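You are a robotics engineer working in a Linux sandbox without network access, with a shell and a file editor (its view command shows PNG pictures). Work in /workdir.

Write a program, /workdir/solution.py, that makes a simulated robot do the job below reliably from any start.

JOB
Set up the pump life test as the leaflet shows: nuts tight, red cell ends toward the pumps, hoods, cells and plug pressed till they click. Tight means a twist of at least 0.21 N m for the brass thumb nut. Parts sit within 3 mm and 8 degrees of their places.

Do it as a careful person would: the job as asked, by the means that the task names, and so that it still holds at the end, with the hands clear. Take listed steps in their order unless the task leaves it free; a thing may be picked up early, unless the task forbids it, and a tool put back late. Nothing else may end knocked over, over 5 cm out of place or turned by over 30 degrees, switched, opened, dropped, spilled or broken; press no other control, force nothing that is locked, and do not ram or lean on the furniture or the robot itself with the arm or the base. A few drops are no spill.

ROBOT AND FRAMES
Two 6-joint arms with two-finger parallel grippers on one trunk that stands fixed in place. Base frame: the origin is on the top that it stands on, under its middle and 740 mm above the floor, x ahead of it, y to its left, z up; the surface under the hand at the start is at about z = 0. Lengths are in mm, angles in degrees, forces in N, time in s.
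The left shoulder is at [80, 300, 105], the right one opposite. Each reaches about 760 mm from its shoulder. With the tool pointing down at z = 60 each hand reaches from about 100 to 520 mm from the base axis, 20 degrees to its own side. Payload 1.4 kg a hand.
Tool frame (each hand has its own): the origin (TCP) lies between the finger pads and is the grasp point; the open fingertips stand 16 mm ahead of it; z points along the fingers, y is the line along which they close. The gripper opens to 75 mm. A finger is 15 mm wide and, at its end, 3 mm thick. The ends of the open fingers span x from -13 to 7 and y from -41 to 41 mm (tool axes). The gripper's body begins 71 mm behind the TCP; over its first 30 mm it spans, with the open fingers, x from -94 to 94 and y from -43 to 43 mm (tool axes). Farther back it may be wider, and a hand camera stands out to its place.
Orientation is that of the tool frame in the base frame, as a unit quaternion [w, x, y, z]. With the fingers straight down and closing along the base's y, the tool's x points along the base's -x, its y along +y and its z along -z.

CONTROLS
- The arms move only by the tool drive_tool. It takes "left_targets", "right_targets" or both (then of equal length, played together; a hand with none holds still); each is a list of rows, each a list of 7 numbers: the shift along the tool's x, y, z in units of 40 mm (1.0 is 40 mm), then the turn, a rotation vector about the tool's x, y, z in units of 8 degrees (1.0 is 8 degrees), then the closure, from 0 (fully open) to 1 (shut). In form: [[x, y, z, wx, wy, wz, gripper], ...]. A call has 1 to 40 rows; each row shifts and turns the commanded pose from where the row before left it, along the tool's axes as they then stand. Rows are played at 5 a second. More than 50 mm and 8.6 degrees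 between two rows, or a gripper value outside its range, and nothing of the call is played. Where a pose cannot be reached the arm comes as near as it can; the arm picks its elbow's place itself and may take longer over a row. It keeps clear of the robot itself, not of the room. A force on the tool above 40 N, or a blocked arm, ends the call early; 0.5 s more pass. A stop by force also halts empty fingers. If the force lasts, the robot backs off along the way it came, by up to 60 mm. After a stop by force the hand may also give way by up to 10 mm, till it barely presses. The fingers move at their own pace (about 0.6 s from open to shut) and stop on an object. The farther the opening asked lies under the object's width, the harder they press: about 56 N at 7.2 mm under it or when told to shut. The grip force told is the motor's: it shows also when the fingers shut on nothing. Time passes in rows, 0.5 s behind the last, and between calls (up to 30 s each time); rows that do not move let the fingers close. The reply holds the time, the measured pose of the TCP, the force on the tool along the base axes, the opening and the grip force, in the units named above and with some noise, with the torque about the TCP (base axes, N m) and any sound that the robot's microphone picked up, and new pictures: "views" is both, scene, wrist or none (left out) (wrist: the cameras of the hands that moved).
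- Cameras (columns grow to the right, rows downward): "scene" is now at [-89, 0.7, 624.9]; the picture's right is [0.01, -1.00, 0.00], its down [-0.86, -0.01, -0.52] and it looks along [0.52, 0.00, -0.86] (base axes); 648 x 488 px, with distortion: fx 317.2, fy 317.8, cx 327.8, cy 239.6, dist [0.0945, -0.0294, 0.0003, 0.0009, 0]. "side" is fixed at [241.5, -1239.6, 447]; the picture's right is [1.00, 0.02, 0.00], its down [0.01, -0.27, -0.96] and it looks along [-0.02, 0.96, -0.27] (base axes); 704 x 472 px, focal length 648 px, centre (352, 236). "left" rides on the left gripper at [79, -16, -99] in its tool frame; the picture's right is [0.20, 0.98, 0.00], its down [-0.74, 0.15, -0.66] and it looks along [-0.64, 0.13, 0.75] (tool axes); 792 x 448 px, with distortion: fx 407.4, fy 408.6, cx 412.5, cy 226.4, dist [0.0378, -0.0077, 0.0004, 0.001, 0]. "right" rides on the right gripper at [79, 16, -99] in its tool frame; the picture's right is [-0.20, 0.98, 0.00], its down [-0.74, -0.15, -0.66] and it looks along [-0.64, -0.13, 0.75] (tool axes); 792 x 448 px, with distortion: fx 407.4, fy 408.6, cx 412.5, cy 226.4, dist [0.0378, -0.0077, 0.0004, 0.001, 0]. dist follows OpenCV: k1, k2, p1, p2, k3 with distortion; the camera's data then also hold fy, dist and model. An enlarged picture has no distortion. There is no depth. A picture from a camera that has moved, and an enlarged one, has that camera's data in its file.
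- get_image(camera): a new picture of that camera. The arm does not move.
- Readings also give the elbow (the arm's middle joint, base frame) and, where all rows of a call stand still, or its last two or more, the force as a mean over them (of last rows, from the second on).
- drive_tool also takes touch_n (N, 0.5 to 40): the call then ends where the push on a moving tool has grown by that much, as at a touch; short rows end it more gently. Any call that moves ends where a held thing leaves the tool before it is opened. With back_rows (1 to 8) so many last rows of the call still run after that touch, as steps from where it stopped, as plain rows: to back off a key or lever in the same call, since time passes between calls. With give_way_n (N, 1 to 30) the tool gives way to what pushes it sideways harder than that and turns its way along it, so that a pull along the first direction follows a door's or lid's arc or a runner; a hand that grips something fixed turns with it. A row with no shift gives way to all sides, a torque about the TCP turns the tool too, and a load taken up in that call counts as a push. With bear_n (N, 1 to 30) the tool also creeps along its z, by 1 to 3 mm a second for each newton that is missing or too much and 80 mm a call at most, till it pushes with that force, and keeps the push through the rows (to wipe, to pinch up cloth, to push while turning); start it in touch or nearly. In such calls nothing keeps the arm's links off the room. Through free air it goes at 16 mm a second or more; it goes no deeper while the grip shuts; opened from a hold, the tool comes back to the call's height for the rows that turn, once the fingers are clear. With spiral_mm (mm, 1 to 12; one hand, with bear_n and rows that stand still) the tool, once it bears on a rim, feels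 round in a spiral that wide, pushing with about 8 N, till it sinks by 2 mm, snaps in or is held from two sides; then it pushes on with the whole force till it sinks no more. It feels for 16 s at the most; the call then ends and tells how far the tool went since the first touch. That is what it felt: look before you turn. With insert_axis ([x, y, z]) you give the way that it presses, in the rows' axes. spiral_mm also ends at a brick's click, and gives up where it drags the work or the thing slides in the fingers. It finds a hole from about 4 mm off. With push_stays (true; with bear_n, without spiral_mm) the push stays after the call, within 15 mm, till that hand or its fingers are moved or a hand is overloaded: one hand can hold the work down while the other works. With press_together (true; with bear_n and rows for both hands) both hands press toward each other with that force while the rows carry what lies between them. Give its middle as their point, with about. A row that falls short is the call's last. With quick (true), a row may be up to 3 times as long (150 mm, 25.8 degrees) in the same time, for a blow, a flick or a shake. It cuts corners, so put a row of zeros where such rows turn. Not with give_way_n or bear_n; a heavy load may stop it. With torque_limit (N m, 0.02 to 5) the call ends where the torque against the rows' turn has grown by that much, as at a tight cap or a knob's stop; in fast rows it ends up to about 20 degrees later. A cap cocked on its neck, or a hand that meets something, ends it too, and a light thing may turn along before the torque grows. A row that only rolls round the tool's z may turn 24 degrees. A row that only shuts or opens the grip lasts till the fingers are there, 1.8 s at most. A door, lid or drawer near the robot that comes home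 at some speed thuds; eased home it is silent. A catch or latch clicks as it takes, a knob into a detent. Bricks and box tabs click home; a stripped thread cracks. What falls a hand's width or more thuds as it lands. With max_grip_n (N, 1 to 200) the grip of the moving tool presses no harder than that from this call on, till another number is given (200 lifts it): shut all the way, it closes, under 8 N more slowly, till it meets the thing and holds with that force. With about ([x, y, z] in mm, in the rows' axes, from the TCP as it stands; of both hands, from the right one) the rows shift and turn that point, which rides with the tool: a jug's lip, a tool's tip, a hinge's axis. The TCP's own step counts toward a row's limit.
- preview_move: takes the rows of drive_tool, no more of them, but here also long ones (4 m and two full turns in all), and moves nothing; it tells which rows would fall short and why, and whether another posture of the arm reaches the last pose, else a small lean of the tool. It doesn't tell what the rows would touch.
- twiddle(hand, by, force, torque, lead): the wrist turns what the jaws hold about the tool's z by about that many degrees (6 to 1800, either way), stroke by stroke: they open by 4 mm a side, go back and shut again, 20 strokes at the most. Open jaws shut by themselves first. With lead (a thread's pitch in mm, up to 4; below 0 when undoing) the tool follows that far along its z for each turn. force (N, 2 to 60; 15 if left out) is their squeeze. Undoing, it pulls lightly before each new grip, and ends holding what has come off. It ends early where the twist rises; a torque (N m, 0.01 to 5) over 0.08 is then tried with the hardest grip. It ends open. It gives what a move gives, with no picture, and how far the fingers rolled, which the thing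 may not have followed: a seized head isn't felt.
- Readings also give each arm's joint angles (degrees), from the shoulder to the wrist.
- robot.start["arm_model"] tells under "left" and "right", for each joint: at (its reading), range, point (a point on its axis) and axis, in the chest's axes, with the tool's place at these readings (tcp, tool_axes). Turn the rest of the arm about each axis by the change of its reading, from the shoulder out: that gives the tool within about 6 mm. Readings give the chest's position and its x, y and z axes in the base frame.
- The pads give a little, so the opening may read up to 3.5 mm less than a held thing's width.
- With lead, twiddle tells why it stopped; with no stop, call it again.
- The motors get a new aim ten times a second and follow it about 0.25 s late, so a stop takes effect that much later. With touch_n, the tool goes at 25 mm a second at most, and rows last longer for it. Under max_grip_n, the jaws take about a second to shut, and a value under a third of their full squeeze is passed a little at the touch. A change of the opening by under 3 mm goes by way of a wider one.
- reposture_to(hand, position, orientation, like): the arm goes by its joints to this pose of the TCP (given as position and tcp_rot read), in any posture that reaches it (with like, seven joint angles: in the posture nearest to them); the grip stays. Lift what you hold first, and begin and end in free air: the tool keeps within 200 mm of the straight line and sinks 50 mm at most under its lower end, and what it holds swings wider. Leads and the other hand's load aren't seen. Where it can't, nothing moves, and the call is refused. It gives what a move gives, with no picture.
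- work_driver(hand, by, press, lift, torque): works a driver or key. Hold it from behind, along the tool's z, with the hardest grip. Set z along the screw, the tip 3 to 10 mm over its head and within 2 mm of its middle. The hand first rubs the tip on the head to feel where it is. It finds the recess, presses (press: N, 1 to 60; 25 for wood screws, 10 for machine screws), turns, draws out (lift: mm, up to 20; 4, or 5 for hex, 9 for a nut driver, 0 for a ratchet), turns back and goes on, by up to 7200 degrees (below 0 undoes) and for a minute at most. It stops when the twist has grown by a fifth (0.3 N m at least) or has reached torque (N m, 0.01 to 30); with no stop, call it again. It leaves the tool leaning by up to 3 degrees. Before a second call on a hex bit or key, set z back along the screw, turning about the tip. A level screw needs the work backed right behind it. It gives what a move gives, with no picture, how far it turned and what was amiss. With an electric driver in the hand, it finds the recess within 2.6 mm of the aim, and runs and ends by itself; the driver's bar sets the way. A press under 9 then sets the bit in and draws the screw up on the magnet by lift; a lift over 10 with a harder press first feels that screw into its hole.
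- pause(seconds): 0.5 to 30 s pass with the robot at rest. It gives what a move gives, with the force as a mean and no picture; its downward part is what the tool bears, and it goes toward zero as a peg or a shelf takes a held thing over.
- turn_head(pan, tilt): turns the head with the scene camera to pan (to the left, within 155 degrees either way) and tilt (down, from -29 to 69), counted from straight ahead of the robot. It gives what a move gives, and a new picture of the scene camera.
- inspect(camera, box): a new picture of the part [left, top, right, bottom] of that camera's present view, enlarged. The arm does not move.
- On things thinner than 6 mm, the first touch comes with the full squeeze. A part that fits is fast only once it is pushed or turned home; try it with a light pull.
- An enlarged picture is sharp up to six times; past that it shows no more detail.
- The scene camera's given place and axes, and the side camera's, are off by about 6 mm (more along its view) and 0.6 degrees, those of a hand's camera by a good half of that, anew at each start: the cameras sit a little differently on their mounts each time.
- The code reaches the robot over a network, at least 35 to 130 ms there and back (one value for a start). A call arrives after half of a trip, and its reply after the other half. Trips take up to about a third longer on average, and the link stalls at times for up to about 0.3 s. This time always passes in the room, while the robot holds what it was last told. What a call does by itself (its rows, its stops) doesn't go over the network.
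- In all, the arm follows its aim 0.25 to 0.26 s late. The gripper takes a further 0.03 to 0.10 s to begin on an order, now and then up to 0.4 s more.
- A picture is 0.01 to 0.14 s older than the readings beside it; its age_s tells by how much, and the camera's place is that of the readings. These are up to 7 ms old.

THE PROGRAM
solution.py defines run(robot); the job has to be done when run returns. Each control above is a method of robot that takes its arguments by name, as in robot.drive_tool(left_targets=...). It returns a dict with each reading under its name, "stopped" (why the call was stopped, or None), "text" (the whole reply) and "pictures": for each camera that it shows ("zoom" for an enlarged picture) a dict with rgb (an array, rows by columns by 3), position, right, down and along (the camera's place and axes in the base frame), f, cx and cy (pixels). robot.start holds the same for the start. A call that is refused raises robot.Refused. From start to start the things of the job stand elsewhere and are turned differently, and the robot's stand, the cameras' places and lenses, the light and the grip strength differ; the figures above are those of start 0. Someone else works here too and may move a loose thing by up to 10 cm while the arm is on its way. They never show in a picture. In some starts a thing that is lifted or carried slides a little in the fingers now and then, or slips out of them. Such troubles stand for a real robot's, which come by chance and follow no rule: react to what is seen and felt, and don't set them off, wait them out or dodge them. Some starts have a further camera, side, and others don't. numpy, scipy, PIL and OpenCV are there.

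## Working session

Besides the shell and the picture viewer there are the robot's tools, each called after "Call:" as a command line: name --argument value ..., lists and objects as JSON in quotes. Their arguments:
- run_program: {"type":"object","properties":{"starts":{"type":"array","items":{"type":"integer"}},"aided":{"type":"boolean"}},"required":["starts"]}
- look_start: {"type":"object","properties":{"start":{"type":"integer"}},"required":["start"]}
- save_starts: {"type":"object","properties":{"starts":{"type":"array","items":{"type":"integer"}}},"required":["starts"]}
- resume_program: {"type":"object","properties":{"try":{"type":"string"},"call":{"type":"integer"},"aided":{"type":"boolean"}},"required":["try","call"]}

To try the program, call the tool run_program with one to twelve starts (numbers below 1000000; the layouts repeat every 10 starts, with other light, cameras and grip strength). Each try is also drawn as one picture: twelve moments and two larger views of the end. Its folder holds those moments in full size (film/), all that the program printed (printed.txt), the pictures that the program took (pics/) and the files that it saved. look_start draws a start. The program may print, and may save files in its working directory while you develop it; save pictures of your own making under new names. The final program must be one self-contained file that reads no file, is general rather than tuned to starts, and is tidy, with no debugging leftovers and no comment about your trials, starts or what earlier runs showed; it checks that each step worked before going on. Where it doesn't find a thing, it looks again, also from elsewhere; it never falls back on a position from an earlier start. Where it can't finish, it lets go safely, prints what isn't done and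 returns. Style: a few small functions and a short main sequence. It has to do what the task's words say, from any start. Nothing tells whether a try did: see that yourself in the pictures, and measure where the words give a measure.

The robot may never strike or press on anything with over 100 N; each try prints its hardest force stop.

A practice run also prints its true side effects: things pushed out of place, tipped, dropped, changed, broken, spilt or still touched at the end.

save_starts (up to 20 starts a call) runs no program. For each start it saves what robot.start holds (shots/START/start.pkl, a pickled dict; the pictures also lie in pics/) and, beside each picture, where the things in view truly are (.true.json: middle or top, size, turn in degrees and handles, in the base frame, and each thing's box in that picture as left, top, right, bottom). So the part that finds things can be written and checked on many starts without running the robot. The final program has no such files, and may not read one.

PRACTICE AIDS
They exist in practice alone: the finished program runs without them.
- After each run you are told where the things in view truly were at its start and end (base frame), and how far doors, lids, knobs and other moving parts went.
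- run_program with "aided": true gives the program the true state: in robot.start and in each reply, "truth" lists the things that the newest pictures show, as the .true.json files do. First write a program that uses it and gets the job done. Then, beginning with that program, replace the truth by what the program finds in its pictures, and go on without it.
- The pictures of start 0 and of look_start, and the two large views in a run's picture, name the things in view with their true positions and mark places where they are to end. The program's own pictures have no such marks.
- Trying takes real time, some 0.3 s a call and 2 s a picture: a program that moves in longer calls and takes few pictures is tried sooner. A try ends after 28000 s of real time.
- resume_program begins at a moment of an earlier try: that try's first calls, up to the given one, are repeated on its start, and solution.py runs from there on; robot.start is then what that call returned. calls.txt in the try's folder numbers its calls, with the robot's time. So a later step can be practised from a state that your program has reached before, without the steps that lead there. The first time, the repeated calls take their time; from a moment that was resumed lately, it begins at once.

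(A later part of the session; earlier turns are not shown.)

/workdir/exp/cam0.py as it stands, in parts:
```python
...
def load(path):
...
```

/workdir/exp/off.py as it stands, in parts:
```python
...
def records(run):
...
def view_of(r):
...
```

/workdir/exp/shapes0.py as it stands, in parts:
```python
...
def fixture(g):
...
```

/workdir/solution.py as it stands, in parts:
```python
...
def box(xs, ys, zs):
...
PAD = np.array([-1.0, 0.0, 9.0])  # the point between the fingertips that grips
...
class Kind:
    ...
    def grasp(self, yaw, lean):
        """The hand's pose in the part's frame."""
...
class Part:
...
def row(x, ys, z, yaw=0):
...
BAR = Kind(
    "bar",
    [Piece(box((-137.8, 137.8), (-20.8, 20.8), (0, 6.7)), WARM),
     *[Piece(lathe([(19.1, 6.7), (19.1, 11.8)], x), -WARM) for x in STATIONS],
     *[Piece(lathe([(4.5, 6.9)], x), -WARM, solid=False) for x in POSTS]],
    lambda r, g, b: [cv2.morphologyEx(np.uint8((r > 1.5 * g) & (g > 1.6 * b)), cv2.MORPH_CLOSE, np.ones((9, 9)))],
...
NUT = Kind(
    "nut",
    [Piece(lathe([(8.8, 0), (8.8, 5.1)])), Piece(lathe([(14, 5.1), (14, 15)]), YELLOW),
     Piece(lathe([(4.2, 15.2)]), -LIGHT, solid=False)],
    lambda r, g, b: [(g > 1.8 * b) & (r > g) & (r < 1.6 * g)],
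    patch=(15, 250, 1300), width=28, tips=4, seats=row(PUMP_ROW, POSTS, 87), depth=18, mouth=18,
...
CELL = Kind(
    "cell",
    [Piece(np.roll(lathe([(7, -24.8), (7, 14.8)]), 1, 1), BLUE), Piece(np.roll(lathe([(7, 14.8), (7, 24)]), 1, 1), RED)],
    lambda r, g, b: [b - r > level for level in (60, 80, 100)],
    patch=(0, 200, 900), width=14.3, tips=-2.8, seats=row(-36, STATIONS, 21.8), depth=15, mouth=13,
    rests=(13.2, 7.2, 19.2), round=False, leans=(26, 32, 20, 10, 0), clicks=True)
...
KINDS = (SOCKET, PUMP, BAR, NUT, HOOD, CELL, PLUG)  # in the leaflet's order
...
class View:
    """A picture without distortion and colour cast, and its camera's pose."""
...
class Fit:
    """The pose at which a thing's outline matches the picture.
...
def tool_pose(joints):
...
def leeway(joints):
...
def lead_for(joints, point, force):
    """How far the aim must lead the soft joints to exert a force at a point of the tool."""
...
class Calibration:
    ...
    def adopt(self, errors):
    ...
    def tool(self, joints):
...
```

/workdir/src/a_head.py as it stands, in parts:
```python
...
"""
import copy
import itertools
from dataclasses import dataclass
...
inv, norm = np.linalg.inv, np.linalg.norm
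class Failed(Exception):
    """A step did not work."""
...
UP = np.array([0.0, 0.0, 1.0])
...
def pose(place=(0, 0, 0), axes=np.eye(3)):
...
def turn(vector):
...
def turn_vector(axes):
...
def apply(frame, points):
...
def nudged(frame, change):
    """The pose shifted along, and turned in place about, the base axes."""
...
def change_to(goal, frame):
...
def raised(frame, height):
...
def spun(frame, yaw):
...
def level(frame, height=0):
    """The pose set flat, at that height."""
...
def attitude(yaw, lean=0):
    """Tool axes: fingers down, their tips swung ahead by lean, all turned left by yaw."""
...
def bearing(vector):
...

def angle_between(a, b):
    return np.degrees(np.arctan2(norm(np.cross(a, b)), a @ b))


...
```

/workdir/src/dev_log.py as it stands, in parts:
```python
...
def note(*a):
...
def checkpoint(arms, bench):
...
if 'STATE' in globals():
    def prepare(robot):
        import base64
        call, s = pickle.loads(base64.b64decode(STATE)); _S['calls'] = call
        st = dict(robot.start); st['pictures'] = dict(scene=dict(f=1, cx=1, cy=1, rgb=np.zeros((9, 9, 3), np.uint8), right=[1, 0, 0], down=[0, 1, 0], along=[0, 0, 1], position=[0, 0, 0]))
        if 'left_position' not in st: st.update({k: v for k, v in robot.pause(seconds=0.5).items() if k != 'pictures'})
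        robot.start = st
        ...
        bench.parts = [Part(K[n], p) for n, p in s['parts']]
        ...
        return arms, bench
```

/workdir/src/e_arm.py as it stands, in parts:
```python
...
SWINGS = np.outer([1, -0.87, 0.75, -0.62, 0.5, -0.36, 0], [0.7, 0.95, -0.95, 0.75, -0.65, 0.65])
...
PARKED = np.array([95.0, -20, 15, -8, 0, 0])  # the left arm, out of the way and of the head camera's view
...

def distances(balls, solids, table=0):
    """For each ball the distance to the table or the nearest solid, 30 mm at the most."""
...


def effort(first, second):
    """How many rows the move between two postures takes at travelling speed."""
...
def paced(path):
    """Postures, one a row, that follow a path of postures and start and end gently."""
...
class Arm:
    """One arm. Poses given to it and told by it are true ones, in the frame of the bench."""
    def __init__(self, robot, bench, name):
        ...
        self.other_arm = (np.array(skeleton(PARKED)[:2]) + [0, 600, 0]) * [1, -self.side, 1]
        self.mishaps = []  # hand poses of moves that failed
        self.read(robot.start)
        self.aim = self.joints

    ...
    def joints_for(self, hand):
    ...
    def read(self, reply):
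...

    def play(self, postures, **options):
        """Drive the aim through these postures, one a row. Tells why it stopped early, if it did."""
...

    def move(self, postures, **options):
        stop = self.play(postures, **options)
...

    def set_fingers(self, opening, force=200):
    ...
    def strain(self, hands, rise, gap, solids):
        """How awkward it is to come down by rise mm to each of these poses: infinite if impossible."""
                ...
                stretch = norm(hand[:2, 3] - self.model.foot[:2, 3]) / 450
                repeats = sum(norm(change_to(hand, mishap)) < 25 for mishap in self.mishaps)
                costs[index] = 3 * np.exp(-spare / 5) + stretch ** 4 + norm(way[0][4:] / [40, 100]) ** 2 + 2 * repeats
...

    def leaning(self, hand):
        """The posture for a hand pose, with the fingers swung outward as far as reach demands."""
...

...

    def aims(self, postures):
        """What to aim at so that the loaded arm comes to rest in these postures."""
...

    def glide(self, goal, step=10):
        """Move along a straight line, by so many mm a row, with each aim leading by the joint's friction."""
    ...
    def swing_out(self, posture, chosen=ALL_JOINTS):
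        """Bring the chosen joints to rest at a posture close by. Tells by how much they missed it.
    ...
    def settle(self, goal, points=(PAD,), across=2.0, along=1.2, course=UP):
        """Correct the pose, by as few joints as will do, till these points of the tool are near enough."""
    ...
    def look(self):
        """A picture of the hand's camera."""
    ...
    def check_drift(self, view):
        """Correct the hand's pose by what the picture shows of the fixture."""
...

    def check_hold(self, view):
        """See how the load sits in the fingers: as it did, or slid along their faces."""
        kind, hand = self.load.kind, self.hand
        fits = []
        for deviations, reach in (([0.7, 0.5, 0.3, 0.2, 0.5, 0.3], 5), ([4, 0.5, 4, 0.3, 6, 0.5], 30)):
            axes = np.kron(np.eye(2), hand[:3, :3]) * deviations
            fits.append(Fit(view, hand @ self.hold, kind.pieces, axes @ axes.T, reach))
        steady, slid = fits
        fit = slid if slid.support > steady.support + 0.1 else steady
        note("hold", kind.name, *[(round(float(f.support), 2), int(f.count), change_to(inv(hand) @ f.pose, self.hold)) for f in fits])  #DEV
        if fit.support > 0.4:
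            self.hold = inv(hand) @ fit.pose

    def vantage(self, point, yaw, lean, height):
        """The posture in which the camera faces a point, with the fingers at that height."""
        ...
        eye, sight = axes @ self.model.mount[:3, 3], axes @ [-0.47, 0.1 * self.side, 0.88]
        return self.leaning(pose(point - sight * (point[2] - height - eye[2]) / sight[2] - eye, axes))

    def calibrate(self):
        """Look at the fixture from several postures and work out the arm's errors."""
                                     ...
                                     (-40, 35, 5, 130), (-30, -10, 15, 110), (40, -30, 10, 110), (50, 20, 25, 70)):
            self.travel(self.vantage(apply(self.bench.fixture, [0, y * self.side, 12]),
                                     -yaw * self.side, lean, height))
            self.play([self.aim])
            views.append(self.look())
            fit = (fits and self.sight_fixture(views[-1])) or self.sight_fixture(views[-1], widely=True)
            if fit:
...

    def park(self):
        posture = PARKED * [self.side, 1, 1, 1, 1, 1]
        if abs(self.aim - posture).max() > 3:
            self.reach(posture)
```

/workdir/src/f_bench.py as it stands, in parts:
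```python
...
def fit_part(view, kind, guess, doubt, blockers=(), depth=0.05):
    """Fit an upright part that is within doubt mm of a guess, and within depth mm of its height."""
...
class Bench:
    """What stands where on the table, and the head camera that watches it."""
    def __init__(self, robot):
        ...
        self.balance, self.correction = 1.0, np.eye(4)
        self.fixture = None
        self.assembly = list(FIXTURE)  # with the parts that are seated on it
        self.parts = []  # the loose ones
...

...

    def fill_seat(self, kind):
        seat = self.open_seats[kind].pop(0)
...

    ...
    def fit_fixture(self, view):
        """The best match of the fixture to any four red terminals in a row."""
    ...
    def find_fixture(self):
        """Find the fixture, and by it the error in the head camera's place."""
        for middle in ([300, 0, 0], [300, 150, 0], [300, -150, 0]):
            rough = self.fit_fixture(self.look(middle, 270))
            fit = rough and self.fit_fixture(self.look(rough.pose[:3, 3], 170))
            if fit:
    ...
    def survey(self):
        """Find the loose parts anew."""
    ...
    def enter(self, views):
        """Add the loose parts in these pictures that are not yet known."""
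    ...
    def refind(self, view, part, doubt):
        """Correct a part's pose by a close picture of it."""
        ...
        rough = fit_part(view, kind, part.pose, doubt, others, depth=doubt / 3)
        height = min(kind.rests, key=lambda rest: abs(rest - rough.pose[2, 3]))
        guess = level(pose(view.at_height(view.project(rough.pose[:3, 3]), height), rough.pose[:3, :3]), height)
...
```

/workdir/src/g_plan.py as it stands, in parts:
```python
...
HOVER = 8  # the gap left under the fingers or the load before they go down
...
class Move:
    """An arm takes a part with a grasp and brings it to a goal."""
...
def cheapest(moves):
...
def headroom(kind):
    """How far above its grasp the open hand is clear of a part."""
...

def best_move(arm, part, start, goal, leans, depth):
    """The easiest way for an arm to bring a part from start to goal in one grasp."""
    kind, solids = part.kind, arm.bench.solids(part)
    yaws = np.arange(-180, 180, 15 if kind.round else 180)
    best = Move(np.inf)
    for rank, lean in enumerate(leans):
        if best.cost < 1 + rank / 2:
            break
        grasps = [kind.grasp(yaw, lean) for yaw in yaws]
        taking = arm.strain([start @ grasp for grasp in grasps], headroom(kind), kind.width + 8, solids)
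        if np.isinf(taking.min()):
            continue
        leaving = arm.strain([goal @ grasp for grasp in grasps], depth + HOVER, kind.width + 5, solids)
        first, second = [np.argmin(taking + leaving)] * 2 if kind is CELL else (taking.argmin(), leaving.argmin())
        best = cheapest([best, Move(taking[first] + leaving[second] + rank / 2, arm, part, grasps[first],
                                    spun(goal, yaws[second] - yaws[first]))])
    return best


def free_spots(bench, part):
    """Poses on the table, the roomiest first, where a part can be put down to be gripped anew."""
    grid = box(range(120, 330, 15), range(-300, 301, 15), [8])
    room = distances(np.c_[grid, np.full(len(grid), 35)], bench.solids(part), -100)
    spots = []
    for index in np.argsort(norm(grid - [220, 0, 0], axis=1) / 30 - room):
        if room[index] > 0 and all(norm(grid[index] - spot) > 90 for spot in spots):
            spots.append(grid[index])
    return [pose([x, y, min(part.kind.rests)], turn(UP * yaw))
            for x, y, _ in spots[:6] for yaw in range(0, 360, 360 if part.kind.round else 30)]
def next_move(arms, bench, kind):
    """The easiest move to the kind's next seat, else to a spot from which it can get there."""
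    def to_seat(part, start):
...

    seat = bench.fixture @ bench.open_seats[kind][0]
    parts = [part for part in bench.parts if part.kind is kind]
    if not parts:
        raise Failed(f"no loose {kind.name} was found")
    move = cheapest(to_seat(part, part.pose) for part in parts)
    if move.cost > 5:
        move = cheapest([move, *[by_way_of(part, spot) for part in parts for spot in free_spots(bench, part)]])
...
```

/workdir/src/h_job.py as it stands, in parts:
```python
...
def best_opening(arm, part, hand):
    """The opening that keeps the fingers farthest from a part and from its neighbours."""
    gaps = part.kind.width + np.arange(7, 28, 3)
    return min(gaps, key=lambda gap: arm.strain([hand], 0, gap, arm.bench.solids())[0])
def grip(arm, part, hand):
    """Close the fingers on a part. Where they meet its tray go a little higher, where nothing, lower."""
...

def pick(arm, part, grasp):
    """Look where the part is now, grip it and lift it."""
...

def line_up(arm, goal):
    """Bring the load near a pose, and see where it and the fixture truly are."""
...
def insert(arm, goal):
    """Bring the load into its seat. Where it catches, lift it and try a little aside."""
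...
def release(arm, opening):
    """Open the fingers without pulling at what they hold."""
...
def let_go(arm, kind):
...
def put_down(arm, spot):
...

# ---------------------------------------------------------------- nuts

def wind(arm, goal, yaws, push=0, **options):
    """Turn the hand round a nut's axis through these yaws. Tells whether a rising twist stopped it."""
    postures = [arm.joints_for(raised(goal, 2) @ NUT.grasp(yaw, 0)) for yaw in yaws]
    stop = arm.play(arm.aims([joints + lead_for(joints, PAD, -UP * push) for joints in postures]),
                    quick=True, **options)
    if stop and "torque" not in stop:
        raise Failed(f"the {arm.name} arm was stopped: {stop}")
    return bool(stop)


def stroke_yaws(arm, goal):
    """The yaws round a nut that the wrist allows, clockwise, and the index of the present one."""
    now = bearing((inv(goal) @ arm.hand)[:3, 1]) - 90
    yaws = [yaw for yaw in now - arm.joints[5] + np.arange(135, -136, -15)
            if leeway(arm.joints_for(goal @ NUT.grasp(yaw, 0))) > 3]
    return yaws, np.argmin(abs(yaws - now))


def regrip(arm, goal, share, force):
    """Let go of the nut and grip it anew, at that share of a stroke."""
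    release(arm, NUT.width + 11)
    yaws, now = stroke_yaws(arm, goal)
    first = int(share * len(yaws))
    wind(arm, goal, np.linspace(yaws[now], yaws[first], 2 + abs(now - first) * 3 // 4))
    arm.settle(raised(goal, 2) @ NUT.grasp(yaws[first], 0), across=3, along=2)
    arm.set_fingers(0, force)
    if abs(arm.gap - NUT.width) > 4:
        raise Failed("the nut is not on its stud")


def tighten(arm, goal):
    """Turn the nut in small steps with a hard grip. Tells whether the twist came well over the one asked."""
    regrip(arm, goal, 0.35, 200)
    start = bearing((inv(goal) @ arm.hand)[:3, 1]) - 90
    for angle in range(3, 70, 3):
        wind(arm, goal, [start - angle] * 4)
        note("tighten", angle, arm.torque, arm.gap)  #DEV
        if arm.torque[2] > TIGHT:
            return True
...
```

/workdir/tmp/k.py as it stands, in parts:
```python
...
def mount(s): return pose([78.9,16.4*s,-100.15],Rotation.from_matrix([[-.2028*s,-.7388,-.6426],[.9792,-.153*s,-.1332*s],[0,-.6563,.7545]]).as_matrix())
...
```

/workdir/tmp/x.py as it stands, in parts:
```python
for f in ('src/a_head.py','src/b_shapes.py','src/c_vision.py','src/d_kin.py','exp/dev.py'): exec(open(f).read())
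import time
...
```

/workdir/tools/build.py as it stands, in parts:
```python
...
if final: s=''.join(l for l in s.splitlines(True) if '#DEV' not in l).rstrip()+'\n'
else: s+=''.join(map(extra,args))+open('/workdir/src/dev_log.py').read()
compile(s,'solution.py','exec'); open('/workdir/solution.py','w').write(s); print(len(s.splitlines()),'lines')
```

View /workdir/tmp/a.png

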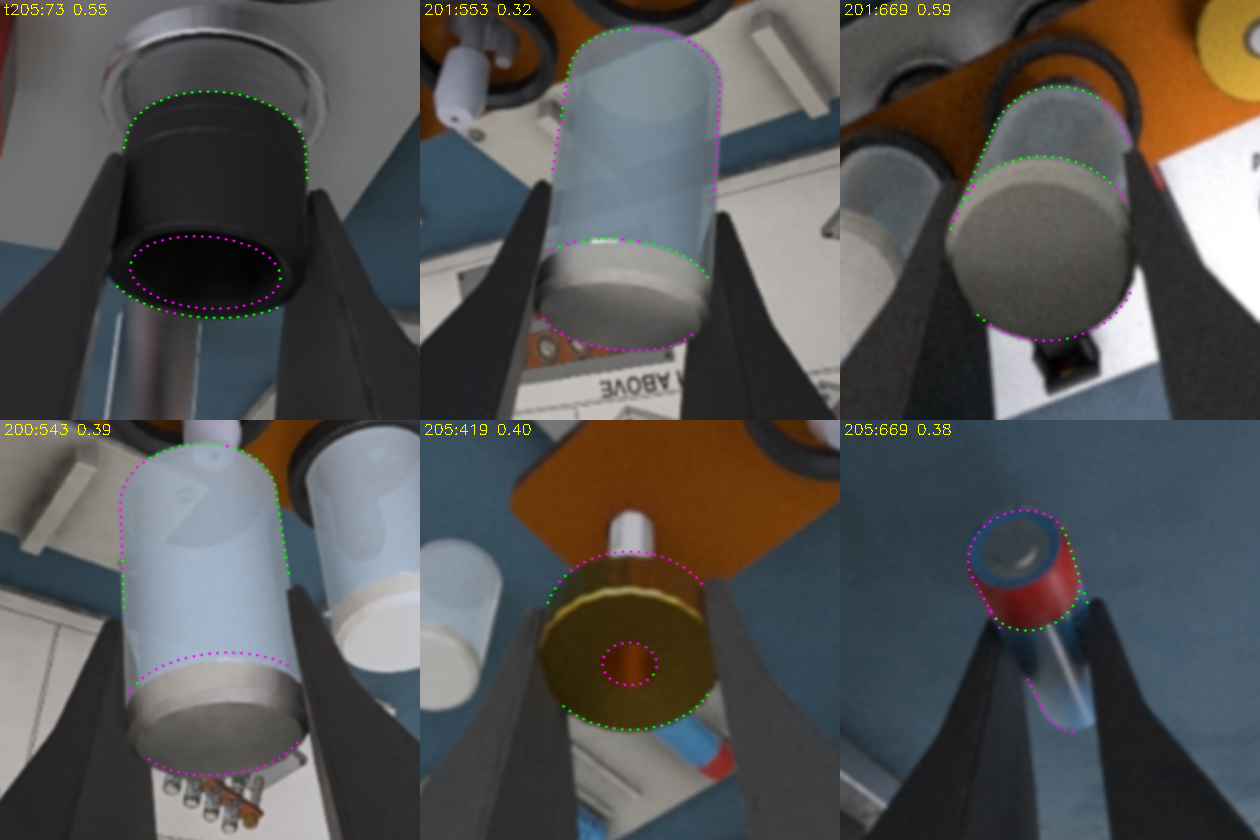

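```bash
cd /workdir && cat > tools/ed.py <<'E'
def sub(path, *pairs):
    path='/workdir/src/'+path; s=open(path).read()
    for a,b in zip(pairs[::2],pairs[1::2]):
        if isinstance(a,tuple):
            assert s.count(a[0])==1,(path,a[0],s.count(a[0])); i=s.index(a[0]); j=s.index(a[1],i+1) if a[1] else len(s); s=s[:i]+b+s[j:]
        else:
            assert s.count(a)==1,(path,a,s.count(a)); s=s.replace(a,b)
    open(path,'w').write(s)
E
cp -r src tmp/src_015; python3 - <<'E'
import sys; sys.path.insert(0,'tools')
from ed import sub
sub('e_arm.py',
('    def play(self','    def move(self'),'''    def rows(self, postures):
        """The rows that lead from the aim through these postures, as an argument of a call."""
        tools = [tool_pose(joints) for joints in (self.aim, *postures)]
        steps = [inv(first) @ second for first, second in zip(tools, tools[1:])]
        return {f"{self.name}_targets": [
            np.r_[step[:3, 3] / 40, turn_vector(step[:3, :3]) / 8, 1 - self.opening / 75].tolist() for step in steps]}

    def play(self, postures, **options):
        """Drive the aim through these postures, one a row. Tells why it stopped early, if it did."""
        longest = 3 if options.get("quick") else 1.1
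        way = [joints for first, second in zip((self.aim, *postures), postures)
               for joints in np.linspace(first, second, 2 + int(effort(first, second) / longest))[1:]]
        for piece in (way[first:first + 40] for first in range(0, len(way), 40)):
            reply = self.robot.drive_tool(**self.rows(piece), **options)
            self.read(reply)
            stop = reply["stopped"] or next((key for key in reply if "out of reach" in key), None)
            self.aim = self.joints if stop else piece[-1]
            if stop:
                return stop
        return None

''',
('    def leaning(self','    def aims(self'),'''    def above(self, hand, rise, slant=0):
        """The posture above a hand pose, slanting away from the nearer arm's foot, or None.

        The fingers swing outward as far as reach demands.
        """
        shift = UP * rise + slant * min(rise, 60) * off_foot(hand) / norm(off_foot(hand))
        outward = turn(UP * self.model.joints(hand)[0]) @ [0, -1, 0]
        postures = (self.model.joints(nudged(hand, np.r_[shift, outward * lean])) for lean in range(0, 60, 2))
        return next((joints for joints in postures if leeway(joints) > 1), None)

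    def routes(self, target):
        """Ways from the present posture to another: the direct one, then ever higher arches."""
        ends = [self.model.tool(joints) for joints in (self.aim, target)]
        cramped = [norm(off_foot(end)) < 150 for end in ends]
        if not any(cramped) or effort(self.aim, target) < 1:
            yield [self.aim, target]
        for slant in (1, 0.3, 0) if any(cramped) else [0]:
            for top in np.arange(min(end[2, 3] for end in ends) + 20, 330, 20):
                up, down = ([self.above(end, rise, slant * near) for rise in np.arange(top - end[2, 3], 0, -20)[::-1]]
                            for end, near in zip(ends, cramped))
                if all(joints is not None for joints in up + down):
                    yield [self.aim, *up, *down[::-1], target]

    def way_to(self, target):
        """The lowest way to a posture that keeps hand and load clear of everything, or None."""
        bulk = apply(self.hold, self.load.kind.bulk) if self.load else None
        gap, solids = self.gap if self.load else self.opening, self.bench.solids()
        best, widest = None, -10.0
        for route in self.routes(target):
            rows = [self.aim, *paced(route)]
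            fine = np.concatenate([np.linspace(a, b, 3, endpoint=False) for a, b in zip(rows, rows[1:])])
            room = self.room([*fine, target], gap, solids, bulk, table=10).min(1)
            index = np.arange(len(room))
            wanted = np.minimum(14, np.minimum(room[0] - 1 + index / 2, room[-1] - 1 + index[::-1] / 2))
            spare = (room - wanted).min()
            if spare > widest and (room >= np.minimum(wanted, 1)).all():
                best, widest = rows[1:], spare
            if spare >= 0:
                break
        self.spare = widest, room[0], room[-1]  #DEV
        return best

    def travel(self, target):
        way = self.way_to(target)
        if way is None:
            raise Failed(f"the {self.name} arm has no free way")
        note("travel", target, "rows", len(way), "spare", np.array(self.spare))  #DEV
        self.drift = np.eye(4)
        self.move(way)

    def may_reach(self, hand, rise):
        """Whether the hand can come down to a pose. Near the robot's own body the robot is asked."""
        if norm(off_foot(hand)) > 260:
            return True
        descent = [self.model.joints(raised(hand, height)) for height in (rise, rise / 2, 0)]
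        key = tuple(descent[0].round(1))
        if key not in self.verdicts:
            way = self.way_to(descent[0])
            swings = self.aims([joints + swing for joints in descent for swing in SWINGS[:2]])
            self.verdicts[key] = way is not None and "fall short" not in self.robot.preview_move(
                **self.rows(way[::-1 - len(way) // 34][::-1] + swings))["text"]
            note("may", self.name, hand[:3, 3], descent[0], way is not None, self.verdicts[key])  #DEV
        return self.verdicts[key]

''',
'''        self.mishaps = []  # hand poses of moves that failed
''','''        self.mishaps = []  # hand poses of moves that failed
        self.verdicts = {}  # which postures can be reached as things stand
''',
'def distances(balls','''def off_foot(hand):
    """The level way from the nearer arm's foot to a hand."""
    return hand[:3, 3] * [1, 1, 0] - [60, np.copysign(300, hand[1, 3]), 0]


def distances(balls''',
('    def check_hold(self','    def vantage'),'''    def check_hold(self, view):
        """See how the load sits in the fingers: as it did, sunk, or slid and turned along their faces."""
        kind, hand = self.load.kind, self.hand
        steady = [0.7, 0.5, 0.3, 0.2, 0.5, 0.3]
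        fits = []
        for deviations, sinking, reach in ((steady, 0, 5), (steady, 5, 30), ([4, 0.5, 4, 0.3, 6, 0.5], 0, 30)):
            axes = np.c_[np.kron(np.eye(2), hand[:3, :3]) * deviations, np.eye(6)[2] * sinking]
            fits.append(Fit(view, hand @ self.hold, kind.pieces, axes @ axes.T, reach))
        fit = fits[np.argmax([fit.support - handicap for fit, handicap in zip(fits, (0, 0.12, 0.27))])]
        note("hold", kind.name, fits.index(fit), *[np.r_[f.support, change_to(inv(hand) @ f.pose, self.hold)[[0, 1, 2, 4]]] for f in fits])  #DEV
        if fit.support > 0.3:
            self.hold = inv(hand) @ fit.pose

''',
'return self.leaning(pose(point - sight * (point[2] - height - eye[2]) / sight[2] - eye, axes))','return self.above(pose(point - sight * (point[2] - height - eye[2]) / sight[2] - eye, axes), 0)',
'''            self.travel(self.vantage(apply(self.bench.fixture, [0, y * self.side, 12]),
                                     -yaw * self.side, lean, height))
            self.play([self.aim])
            views.append(self.look())
''','''            views.append(self.look_at(apply(self.bench.fixture, [0, y * self.side, 12]), -yaw * self.side, lean, height))
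''',
('    def vantage(self','    def calibrate'),'''    def look_at(self, point, yaw, lean, height):
        """A picture of a point, taken with the fingers in that attitude and at that height."""
        axes = attitude(yaw, lean)
        eye, sight = axes @ self.model.mount[:3, 3], axes @ [-0.47, 0.1 * self.side, 0.88]
        posture = self.above(pose(point - sight * (point[2] - height - eye[2]) / sight[2] - eye, axes), 0)
        if posture is None:
            raise Failed(f"the {self.name} arm cannot reach that far")
        self.travel(posture)
        self.play([self.aim])
        return self.look()

''',
('    def park(self',None),'''    def park(self):
        posture = PARKED * [self.side, 1, 1, 1, 1, 1]
        if abs(self.aim - posture).max() > 3:
            self.travel(posture)
            self.opening = 0 if self.load else 50
            self.swing_out(posture)
        self.verdicts = {}


''')
sub('a_head.py',('def angle_between',None),'')
sub('f_bench.py',
'    def fill_seat(self','''    def loose(self, kind):
        return [part for part in self.parts if part.kind is kind]

    def next_seat(self, kind):
        return self.fixture @ self.open_seats[kind][0]

    def in_seat(self, view, kind):
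        """The pose of the part that a picture shows in the kind's next seat, or None."""
        fit = fit_part(view, kind, self.next_seat(kind), 1, self.solids()[1:], depth=5)
        note("SEATED", kind.name, fit.support, change_to(fit.pose, self.next_seat(kind)), fit.count)  #DEV
        return fit.pose if fit.support > 0.3 else None

    def fill_seat(self''',
'''        for middle in ([300, 0, 0], [300, 150, 0], [300, -150, 0]):
            rough = self.fit_fixture(self.look(middle, 270))
''','''        for pan in (0, 10, -10):
            if pan:
                self.overview = View(self.robot.turn_head(pan=pan, tilt=56)["pictures"]["scene"])
            rough = self.fit_fixture(self.look([300, 10 * pan, 0], 270))
''',
'height = min(kind.rests, key','height = min((*kind.rests, part.pose[2, 3]), key',
'''        self.fixture = None
''','''        self.fixture = None
''')
sub('g_plan.py',
('def best_move','def free_spots'),'''def best_move(arm, part, start, goal, leans, depth):
    """The easiest way for an arm to bring a part from start to goal in one grasp."""
    kind, solids = part.kind, arm.bench.solids(part)
    yaws = np.arange(-180, 180, 15 if kind.round else 180)
    best = Move(np.inf)
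    for rank, lean in enumerate(leans):
        if best.cost < 1 + rank / 2:
            break
        grasps = [kind.grasp(yaw, lean) for yaw in yaws]
        taking = arm.strain([start @ grasp for grasp in grasps], headroom(kind), kind.width + 8, solids)
        if np.isinf(taking.min()):
            continue
        leaving = arm.strain([goal @ grasp for grasp in grasps], depth + HOVER, kind.width + 5, solids)
        while True:
            first, second = [np.argmin(taking + leaving)] * 2 if kind is CELL else (taking.argmin(), leaving.argmin())
            cost = taking[first] + leaving[second] + rank / 2
            if cost >= best.cost:
                break
            if not arm.may_reach(start @ grasps[first], headroom(kind)):
                taking[first] = np.inf
            elif not arm.may_reach(goal @ grasps[second], depth + HOVER):
                leaving[second] = np.inf
            else:
                best = Move(cost, arm, part, grasps[first], spun(goal, yaws[second] - yaws[first]))
    return best


''',
'''    seat = bench.fixture @ bench.open_seats[kind][0]
    parts = [part for part in bench.parts if part.kind is kind]
''','''    seat, parts = bench.next_seat(kind), bench.loose(kind)
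''')
sub('h_job.py',
'np.arange(7, 28, 3)','np.arange(7, 17, 3)',
('def pick(arm','def line_up'),'''def take(arm, part, grasp):
    """Look where the part is now, and grip it."""
    for doubt in (12, 4, 4):
        over = raised(part.pose @ grasp, headroom(part.kind))
        arm.opening = best_opening(arm, part, part.pose @ grasp)
        arm.reach(arm.model.joints(over))
        arm.bench.refind(arm.look(), part, doubt)
        shift = norm((part.pose @ grasp - over)[:2, 3])
        if shift > 15:
            raise Failed(f"the {part.kind.name} has been moved")
        if shift < 4:
            break
    grip(arm, part, part.pose @ grasp)


def lift(arm):
    lifted, name = raised(arm.hand, 18), arm.load.kind.name
    arm.glide(lifted)
    if arm.hand[2, 3] < lifted[2, 3] - 12:
        arm.load = None
        raise Failed(f"the {name} does not come up")


''',
('# ---------------------------------------------------------------- nuts',None),'''# ---------------------------------------------------------------- nuts

TIGHT = 0.48  # N m as the motors tell it: the 0.21 asked for, the joints' friction and a margin
RUNNING_GRIP = 30  # light enough to slip before the thread is harmed


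def yaw_round(arm, goal):
    return bearing((inv(goal) @ arm.hand)[:3, 1]) - 90


def wind(arm, goal, yaws, push=0, **options):
    """Turn the hand round a nut's axis through these yaws. Tells whether the nut stopped it."""
    postures = [arm.joints_for(raised(goal, 2) @ NUT.grasp(yaw, 0)) for yaw in yaws]
    stop = arm.play(arm.aims([joints + lead_for(joints, PAD, -UP * push) for joints in postures]),
                    quick=True, **options)
    if stop and "torque" not in stop and "left the tool" not in stop:
        raise Failed(f"the {arm.name} arm was stopped: {stop}")
    return bool(stop)


def stroke_yaws(arm, goal):
    """The yaws round a nut that the wrist allows, clockwise, and the index of the present one."""
    now = yaw_round(arm, goal)
    yaws = np.array([yaw for yaw in now - arm.joints[5] + np.arange(132, -133, -11)
                     if leeway(arm.joints_for(goal @ NUT.grasp(yaw, 0))) > 3])
    if len(yaws) < 6:
        raise Failed(f"the {arm.name} wrist cannot turn the nut")
    return yaws, np.argmin(abs(yaws - now))


def regrip(arm, goal, share, force):
    """Let go of the nut and grip it anew, at that share of a stroke."""
    release(arm, NUT.width + 11)
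    yaws, now = stroke_yaws(arm, goal)
    first = int(share * len(yaws))
    wind(arm, goal, np.linspace(yaws[now], yaws[first], 2 + abs(now - first) // 2))
    arm.settle(raised(goal, 2) @ NUT.grasp(yaws[first], 0), across=2.5, along=2)
    arm.set_fingers(0, force)
    if abs(arm.gap - NUT.width) > 4:
        raise Failed("the nut is not on its stud")


def tighten(arm, goal):
    """Turn the nut in small steps with a hard grip. Tells whether the twist came well over the one asked."""
    regrip(arm, goal, 0.35, 200)
    start = yaw_round(arm, goal)
    for angle in range(3, 70, 3):
        if wind(arm, goal, [start - angle] * 4):
            break
        note("tighten", angle, arm.torque, arm.gap)  #DEV
        if arm.torque[2] > TIGHT:
            return True
    return False


def screw(arm, goal):
    """Run the nut down its stud till it meets the bar, then tighten it."""
    arm.set_fingers(0, RUNNING_GRIP)
    for stroke in range(22):
        yaws, now = stroke_yaws(arm, goal)
        met = wind(arm, goal, yaws[now:], push=3, torque_limit=0.15)
        note("stroke", stroke, len(yaws[now:]), met, change_to(arm.hand, goal)[:3], arm.torque, arm.force, arm.gap)  #DEV
        if (met or arm.torque[2] > 0.3 or stroke > 13) and tighten(arm, goal):
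            return
        regrip(arm, goal, 0, RUNNING_GRIP)
    raise Failed("the nut does not get tight")


# ---------------------------------------------------------------- the job

def seat(arm, goal):
    """Bring the gripped part home, let go, and see that it stays there."""
    kind, bench = arm.load.kind, arm.bench
    if kind.thread and norm((arm.load.pose - goal)[:2, 3]) < 5:
        goal = level(arm.load.pose, goal[2, 3])
    else:
        lift(arm)
        insert(arm, goal)
    if kind.thread:
        screw(arm, goal)
    let_go(arm, kind)
    view = arm.look()
    arm.check_drift(view)
    seen = bench.in_seat(view, kind)
    if seen is None or seen[2, 3] > goal[2, 3] + 4.5:
        raise Failed(f"the {kind.name} does not sit in its place")
    bench.fill_seat(kind)


def carry_out(move):
    try:
        take(move.arm, move.part, move.grasp)
        if move.final:
            seat(move.arm, move.goal)
        else:
            lift(move.arm)
            put_down(move.arm, move.goal)
        move.arm.park()
    except Failed:
        move.arm.mishaps += [move.part.pose @ move.grasp, move.goal @ move.grasp]
        raise


def back_off(arm):
    """Open the fingers unless they carry a part, and raise the hand a little."""
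    if not arm.load and arm.opening == 0:
        release(arm, arm.gap + 12)
    posture = arm.above(arm.hand, 30)
    if arm.hand[2, 3] < 130 and posture is not None:
        arm.glide(arm.model.tool(posture))
        arm.swing_out(arm.joints)


def set_aside(arm):
    """Put the load, if there is one, down wherever that is easiest."""
    part, bench = arm.load, arm.bench
    if part:
        spots = [part.pose] if part.kind is BAR else [
            spun(spot, yaw) for spot in free_spots(bench, part) for yaw in range(0, 360, 30 if part.kind.round else 360)]
        hands = [spot @ inv(arm.hold) for spot in spots]
        best = arm.strain(hands, 20, part.kind.width + 5, bench.solids()).argmin()
        arm.mishaps.append(hands[best])
        put_down(arm, spots[best])


def withdraw(arm):
    """After a failed step: get the hand free and empty, and park it."""
    for step in (back_off, set_aside, set_aside, Arm.park, set_aside, Arm.park):
        try:
            step(arm)
        except Failed as trouble:
            print(f"While withdrawing, {trouble}.")
            note("FAILED withdraw", trouble)  #DEV


def search(kind, arms, bench):
    """Find the loose parts. While some of a kind are missing, look with the hands, first in the seat."""
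    bench.survey()
    for point in [bench.next_seat(kind)[:3, 3], *box((200, 380), (-200, 0, 200), [0])]:
        if len(bench.loose(kind)) >= len(bench.open_seats[kind]):
            return
        arm = arms[int(point[1] < 0)]
        with contextlib.suppress(Failed):
            view = arm.look_at(point, bearing(point - arm.model.foot[:3, 3]), 0, 155)
            arm.check_drift(view)
            seen = bench.in_seat(view, kind) if point[2] else None
            if seen is not None:
                bench.parts.append(Part(kind, seen))
            bench.enter([view])
        arm.park()


def fit_all(kind, arms, bench):
    """Seat all parts of a kind. After a failed step, clear the hands and begin anew with a look."""
    failures = 0
    while bench.open_seats[kind]:
        try:
            checkpoint(arms, bench)  #DEV
            search(kind, arms, bench)
            move = next_move(arms, bench, kind)
            note("MOVE", kind.name, move.arm.name, move.final, move.cost, move.part.pose[:3, 3], move.goal[:3, 3], "lean", np.degrees(np.arcsin(-move.grasp[2, 0])))  #DEV
            carry_out(move)
        except Failed as trouble:
            note("FAILED", trouble, [f.name for f in traceback.extract_tb(trouble.__traceback__)])  #DEV
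            for arm in arms:
                withdraw(arm)
            failures += 1
            if failures > 7:
                raise
            print(f"Trying again, as {trouble}.")


def prepare(robot, bench):
    """Clear the head camera's view, find the fixture and the parts, and calibrate the arms."""
    arms = [Arm(robot, bench, name) for name in ("left", "right")]
    for arm in arms:
        rising = [arm.above(arm.hand, height) for height in (15, 30, 50, 70)]
        arm.move(paced([arm.aim, *rising, PARKED * [arm.side, 1, 1, 1, 1, 1]]))
    bench.find_fixture()
    bench.survey()
    for arm in arms:
        arm.calibrate()
        arm.park()
    return arms


def run(robot):
    bench = Bench(robot)
    try:
        arms = prepare(robot, bench)
        for kind in KINDS:
            fit_all(kind, arms, bench)
        print("The pump life test is set up.")
    except (Failed, robot.Refused) as trouble:
        note("GIVEUP", trouble)  #DEV
        left = ", ".join(f"{len(seats)} {kind.name}" for kind, seats in bench.open_seats.items() if seats)
        print(f"Stopped, as {trouble}. Not fitted: {left}.")
    bench.look(bench.fixture[:3, 3] + [30, 0, 30], 170)  #DEV
    note("ALLDONE", {k.name: len(v) for k, v in bench.open_seats.items() if v})  #DEV
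''')
sub('g_plan.py','''    move = cheapest(to_seat(part, part.pose) for part in parts)
''','''    parts = [part for part in parts if norm((part.pose - seat)[:2, 3]) < 5] or parts
    move = cheapest(to_seat(part, part.pose) for part in parts)
''')
sub('a_head.py','import copy\n','import contextlib\nimport copy\n')
sub('dev_log.py',("    def prepare(robot):",None),'''    _run0 = _run
    def _run(robot):
        st = dict(robot.start); st['pictures'] = dict(scene=dict(f=1, cx=1, cy=1, rgb=np.zeros((9, 9, 3), np.uint8), right=[1, 0, 0], down=[0, 1, 0], along=[0, 0, 1], position=[0, 0, 0]))
        if 'left_position' not in st: st.update({k: v for k, v in robot.pause(seconds=0.5).items() if k != 'pictures'})
        robot.start = st; _run0(robot)
    def prepare(robot, bench):
        import base64
        call, s = pickle.loads(base64.b64decode(STATE)); _S['calls'] += call
        vars(bench.overview).update(s['ov']); vars(bench).update(s['b']); K = {k.name: k for k in KINDS}
        for n, c in s['filled'].items():
            for _ in range(c): bench.fill_seat(K[n])
        arms = [Arm(robot, bench, name) for name in ("left", "right")]
        for a, d in zip(arms, s['arms']): a.model.adopt(d['errors']); vars(a).update(d['a'])
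        return arms
''')
E
python3 tools/build.py; python3 -m pyflakes solution.py 2>/dev/null | head; grep -n "swing(\|angle_between\|leaning" solution.py
cat > exp/plan1.py <<'E'
exec(open('/workdir/exp/off.py').read())
import time
class Rb:
    start=pickle.load(open('shots/0/start.pkl','rb')); n=0
    def preview_move(**k): Rb.n+=1; assert len(list(k.values())[0])<=40; return dict(text='every row is in reach')
for s in sys.argv[1:]:
    rs=records(f'runs/014_start{s}')[2:5]; b=Bench(Rb); b.fixture=rs[0]['fixture']; b.enter([view_of(r) for r in rs])
    arms=[Arm(Rb,b,n) for n in ('left','right')]; print('==',s,len(b.parts)); line=''
    for a in arms:
        way=paced([a.aim,*[a.above(a.hand,h) for h in (15,30,50,70)],PARKED*[a.side,1,1,1,1,1]]); print(np.array([a.model.tool(q)[2,3] for q in way]).round(),a.room(way,75,b.solids()).min()); a.aim=way[-1]; a.opening=50
    for k in KINDS:
        line+='\n '+k.name
        while b.open_seats[k]:
            t=time.time(); Rb.n=0
            for a in arms: a.verdicts={}
            try: m=next_move(arms,b,k); fin=m.final
            except Failed as e: line+=' FAIL '+str(e); b.fill_seat(k); continue
            line+=' [%s%s %s L%d c%.1f p%d%s]'%(m.arm.name[0],'' if fin else ' via%s'%m.goal[:2,3].astype(int),m.part.pose[:2,3].astype(int),round(np.degrees(np.arcsin(-m.grasp[2,0]))),m.cost,Rb.n,' %.0fs'%(time.time()-t) if time.time()-t>2 else '')
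            if fin: b.parts.remove(m.part); b.fill_seat(k)
            else: m.part.pose=m.goal
    print(line[1:])
E
python3 exp/plan1.py 201
```

```text
1525 lines
== 201 20
[136. 171. 190. 193. 196. 198. 200. 201. 202. 203. 202. 201. 200. 198. 195. 191. 189.] 18.905750499958163
[140. 174. 194. 197. 199. 202. 203. 205. 205. 205. 205. 203. 201. 199. 195. 191. 189.] 30.0
 socket [l [266 260] L22 c1.4 p7] [l [192 237] L22 c1.1 p5] [l [129 205] L12 c1.9 p3] [l via[120 135] [135 321] L-30 c6.4 p16 5s] [l [120 135] L12 c1.7 p3]
 pump [l [339 316] L22 c0.9 p0] [l [339 255] L22 c0.8 p0] [l [399 315] L22 c0.9 p0] [l [399 255] L22 c0.9 p0]
 bar [l [417  35] L22 c2.3 p0]
 nut [r via[120  30] [ 312 -308] L0 c4.3 p15 6s] [l [120  30] L0 c2.3 p0] [r [ 304 -168] L0 c2.7 p0]
 hood [l [ 143 -131] L22 c1.4 p7] [r [ 149 -187] L22 c1.5 p5] [r [ 212 -246] L22 c1.2 p3] [r [ 145 -261] L-15 c4.8 p1]
 cell [r [ 394 -296] L26 c3.3 p1] [r [ 395 -157] L26 c3.1 p0] [r via[120  30] [ 397 -265] L26 c4.2 p37 11s] [l [120  30] L26 c2.4 p0] [r via[ 210 -180] [ 394 -203] L26 c6.3 p37 7s] [l [ 210 -180] L26 c4.0 p1]
 plug [r [ 256 -240] L22 c0.8 p3]
```

```bash
cd /workdir && python3 - <<'E'
import sys; sys.path.insert(0,'tools')
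from ed import sub
sub('h_job.py',('def carry_out','def back_off'),'''def carry_out(move):
    arm = move.arm
    arm.tried.append(move.part.pose @ move.grasp)
    take(arm, move.part, move.grasp)
    arm.tried.append(move.goal @ move.grasp)
    if move.final:
        seat(arm, move.goal)
        arm.tried.clear()
    else:
        lift(arm)
        put_down(arm, move.goal)
    arm.park()


''','arm.mishaps.append','arm.tried.append')
sub('e_arm.py','self.mishaps = []  # hand poses of moves that failed','self.tried = []  # the hand poses used since the last success',
'repeats = sum(norm(change_to(hand, mishap)) < 25 for mishap in self.mishaps)','repeats = sum(norm(change_to(hand, earlier)) < 25 for earlier in self.tried)')
E
python3 tools/build.py
```

```text
1525 lines
```

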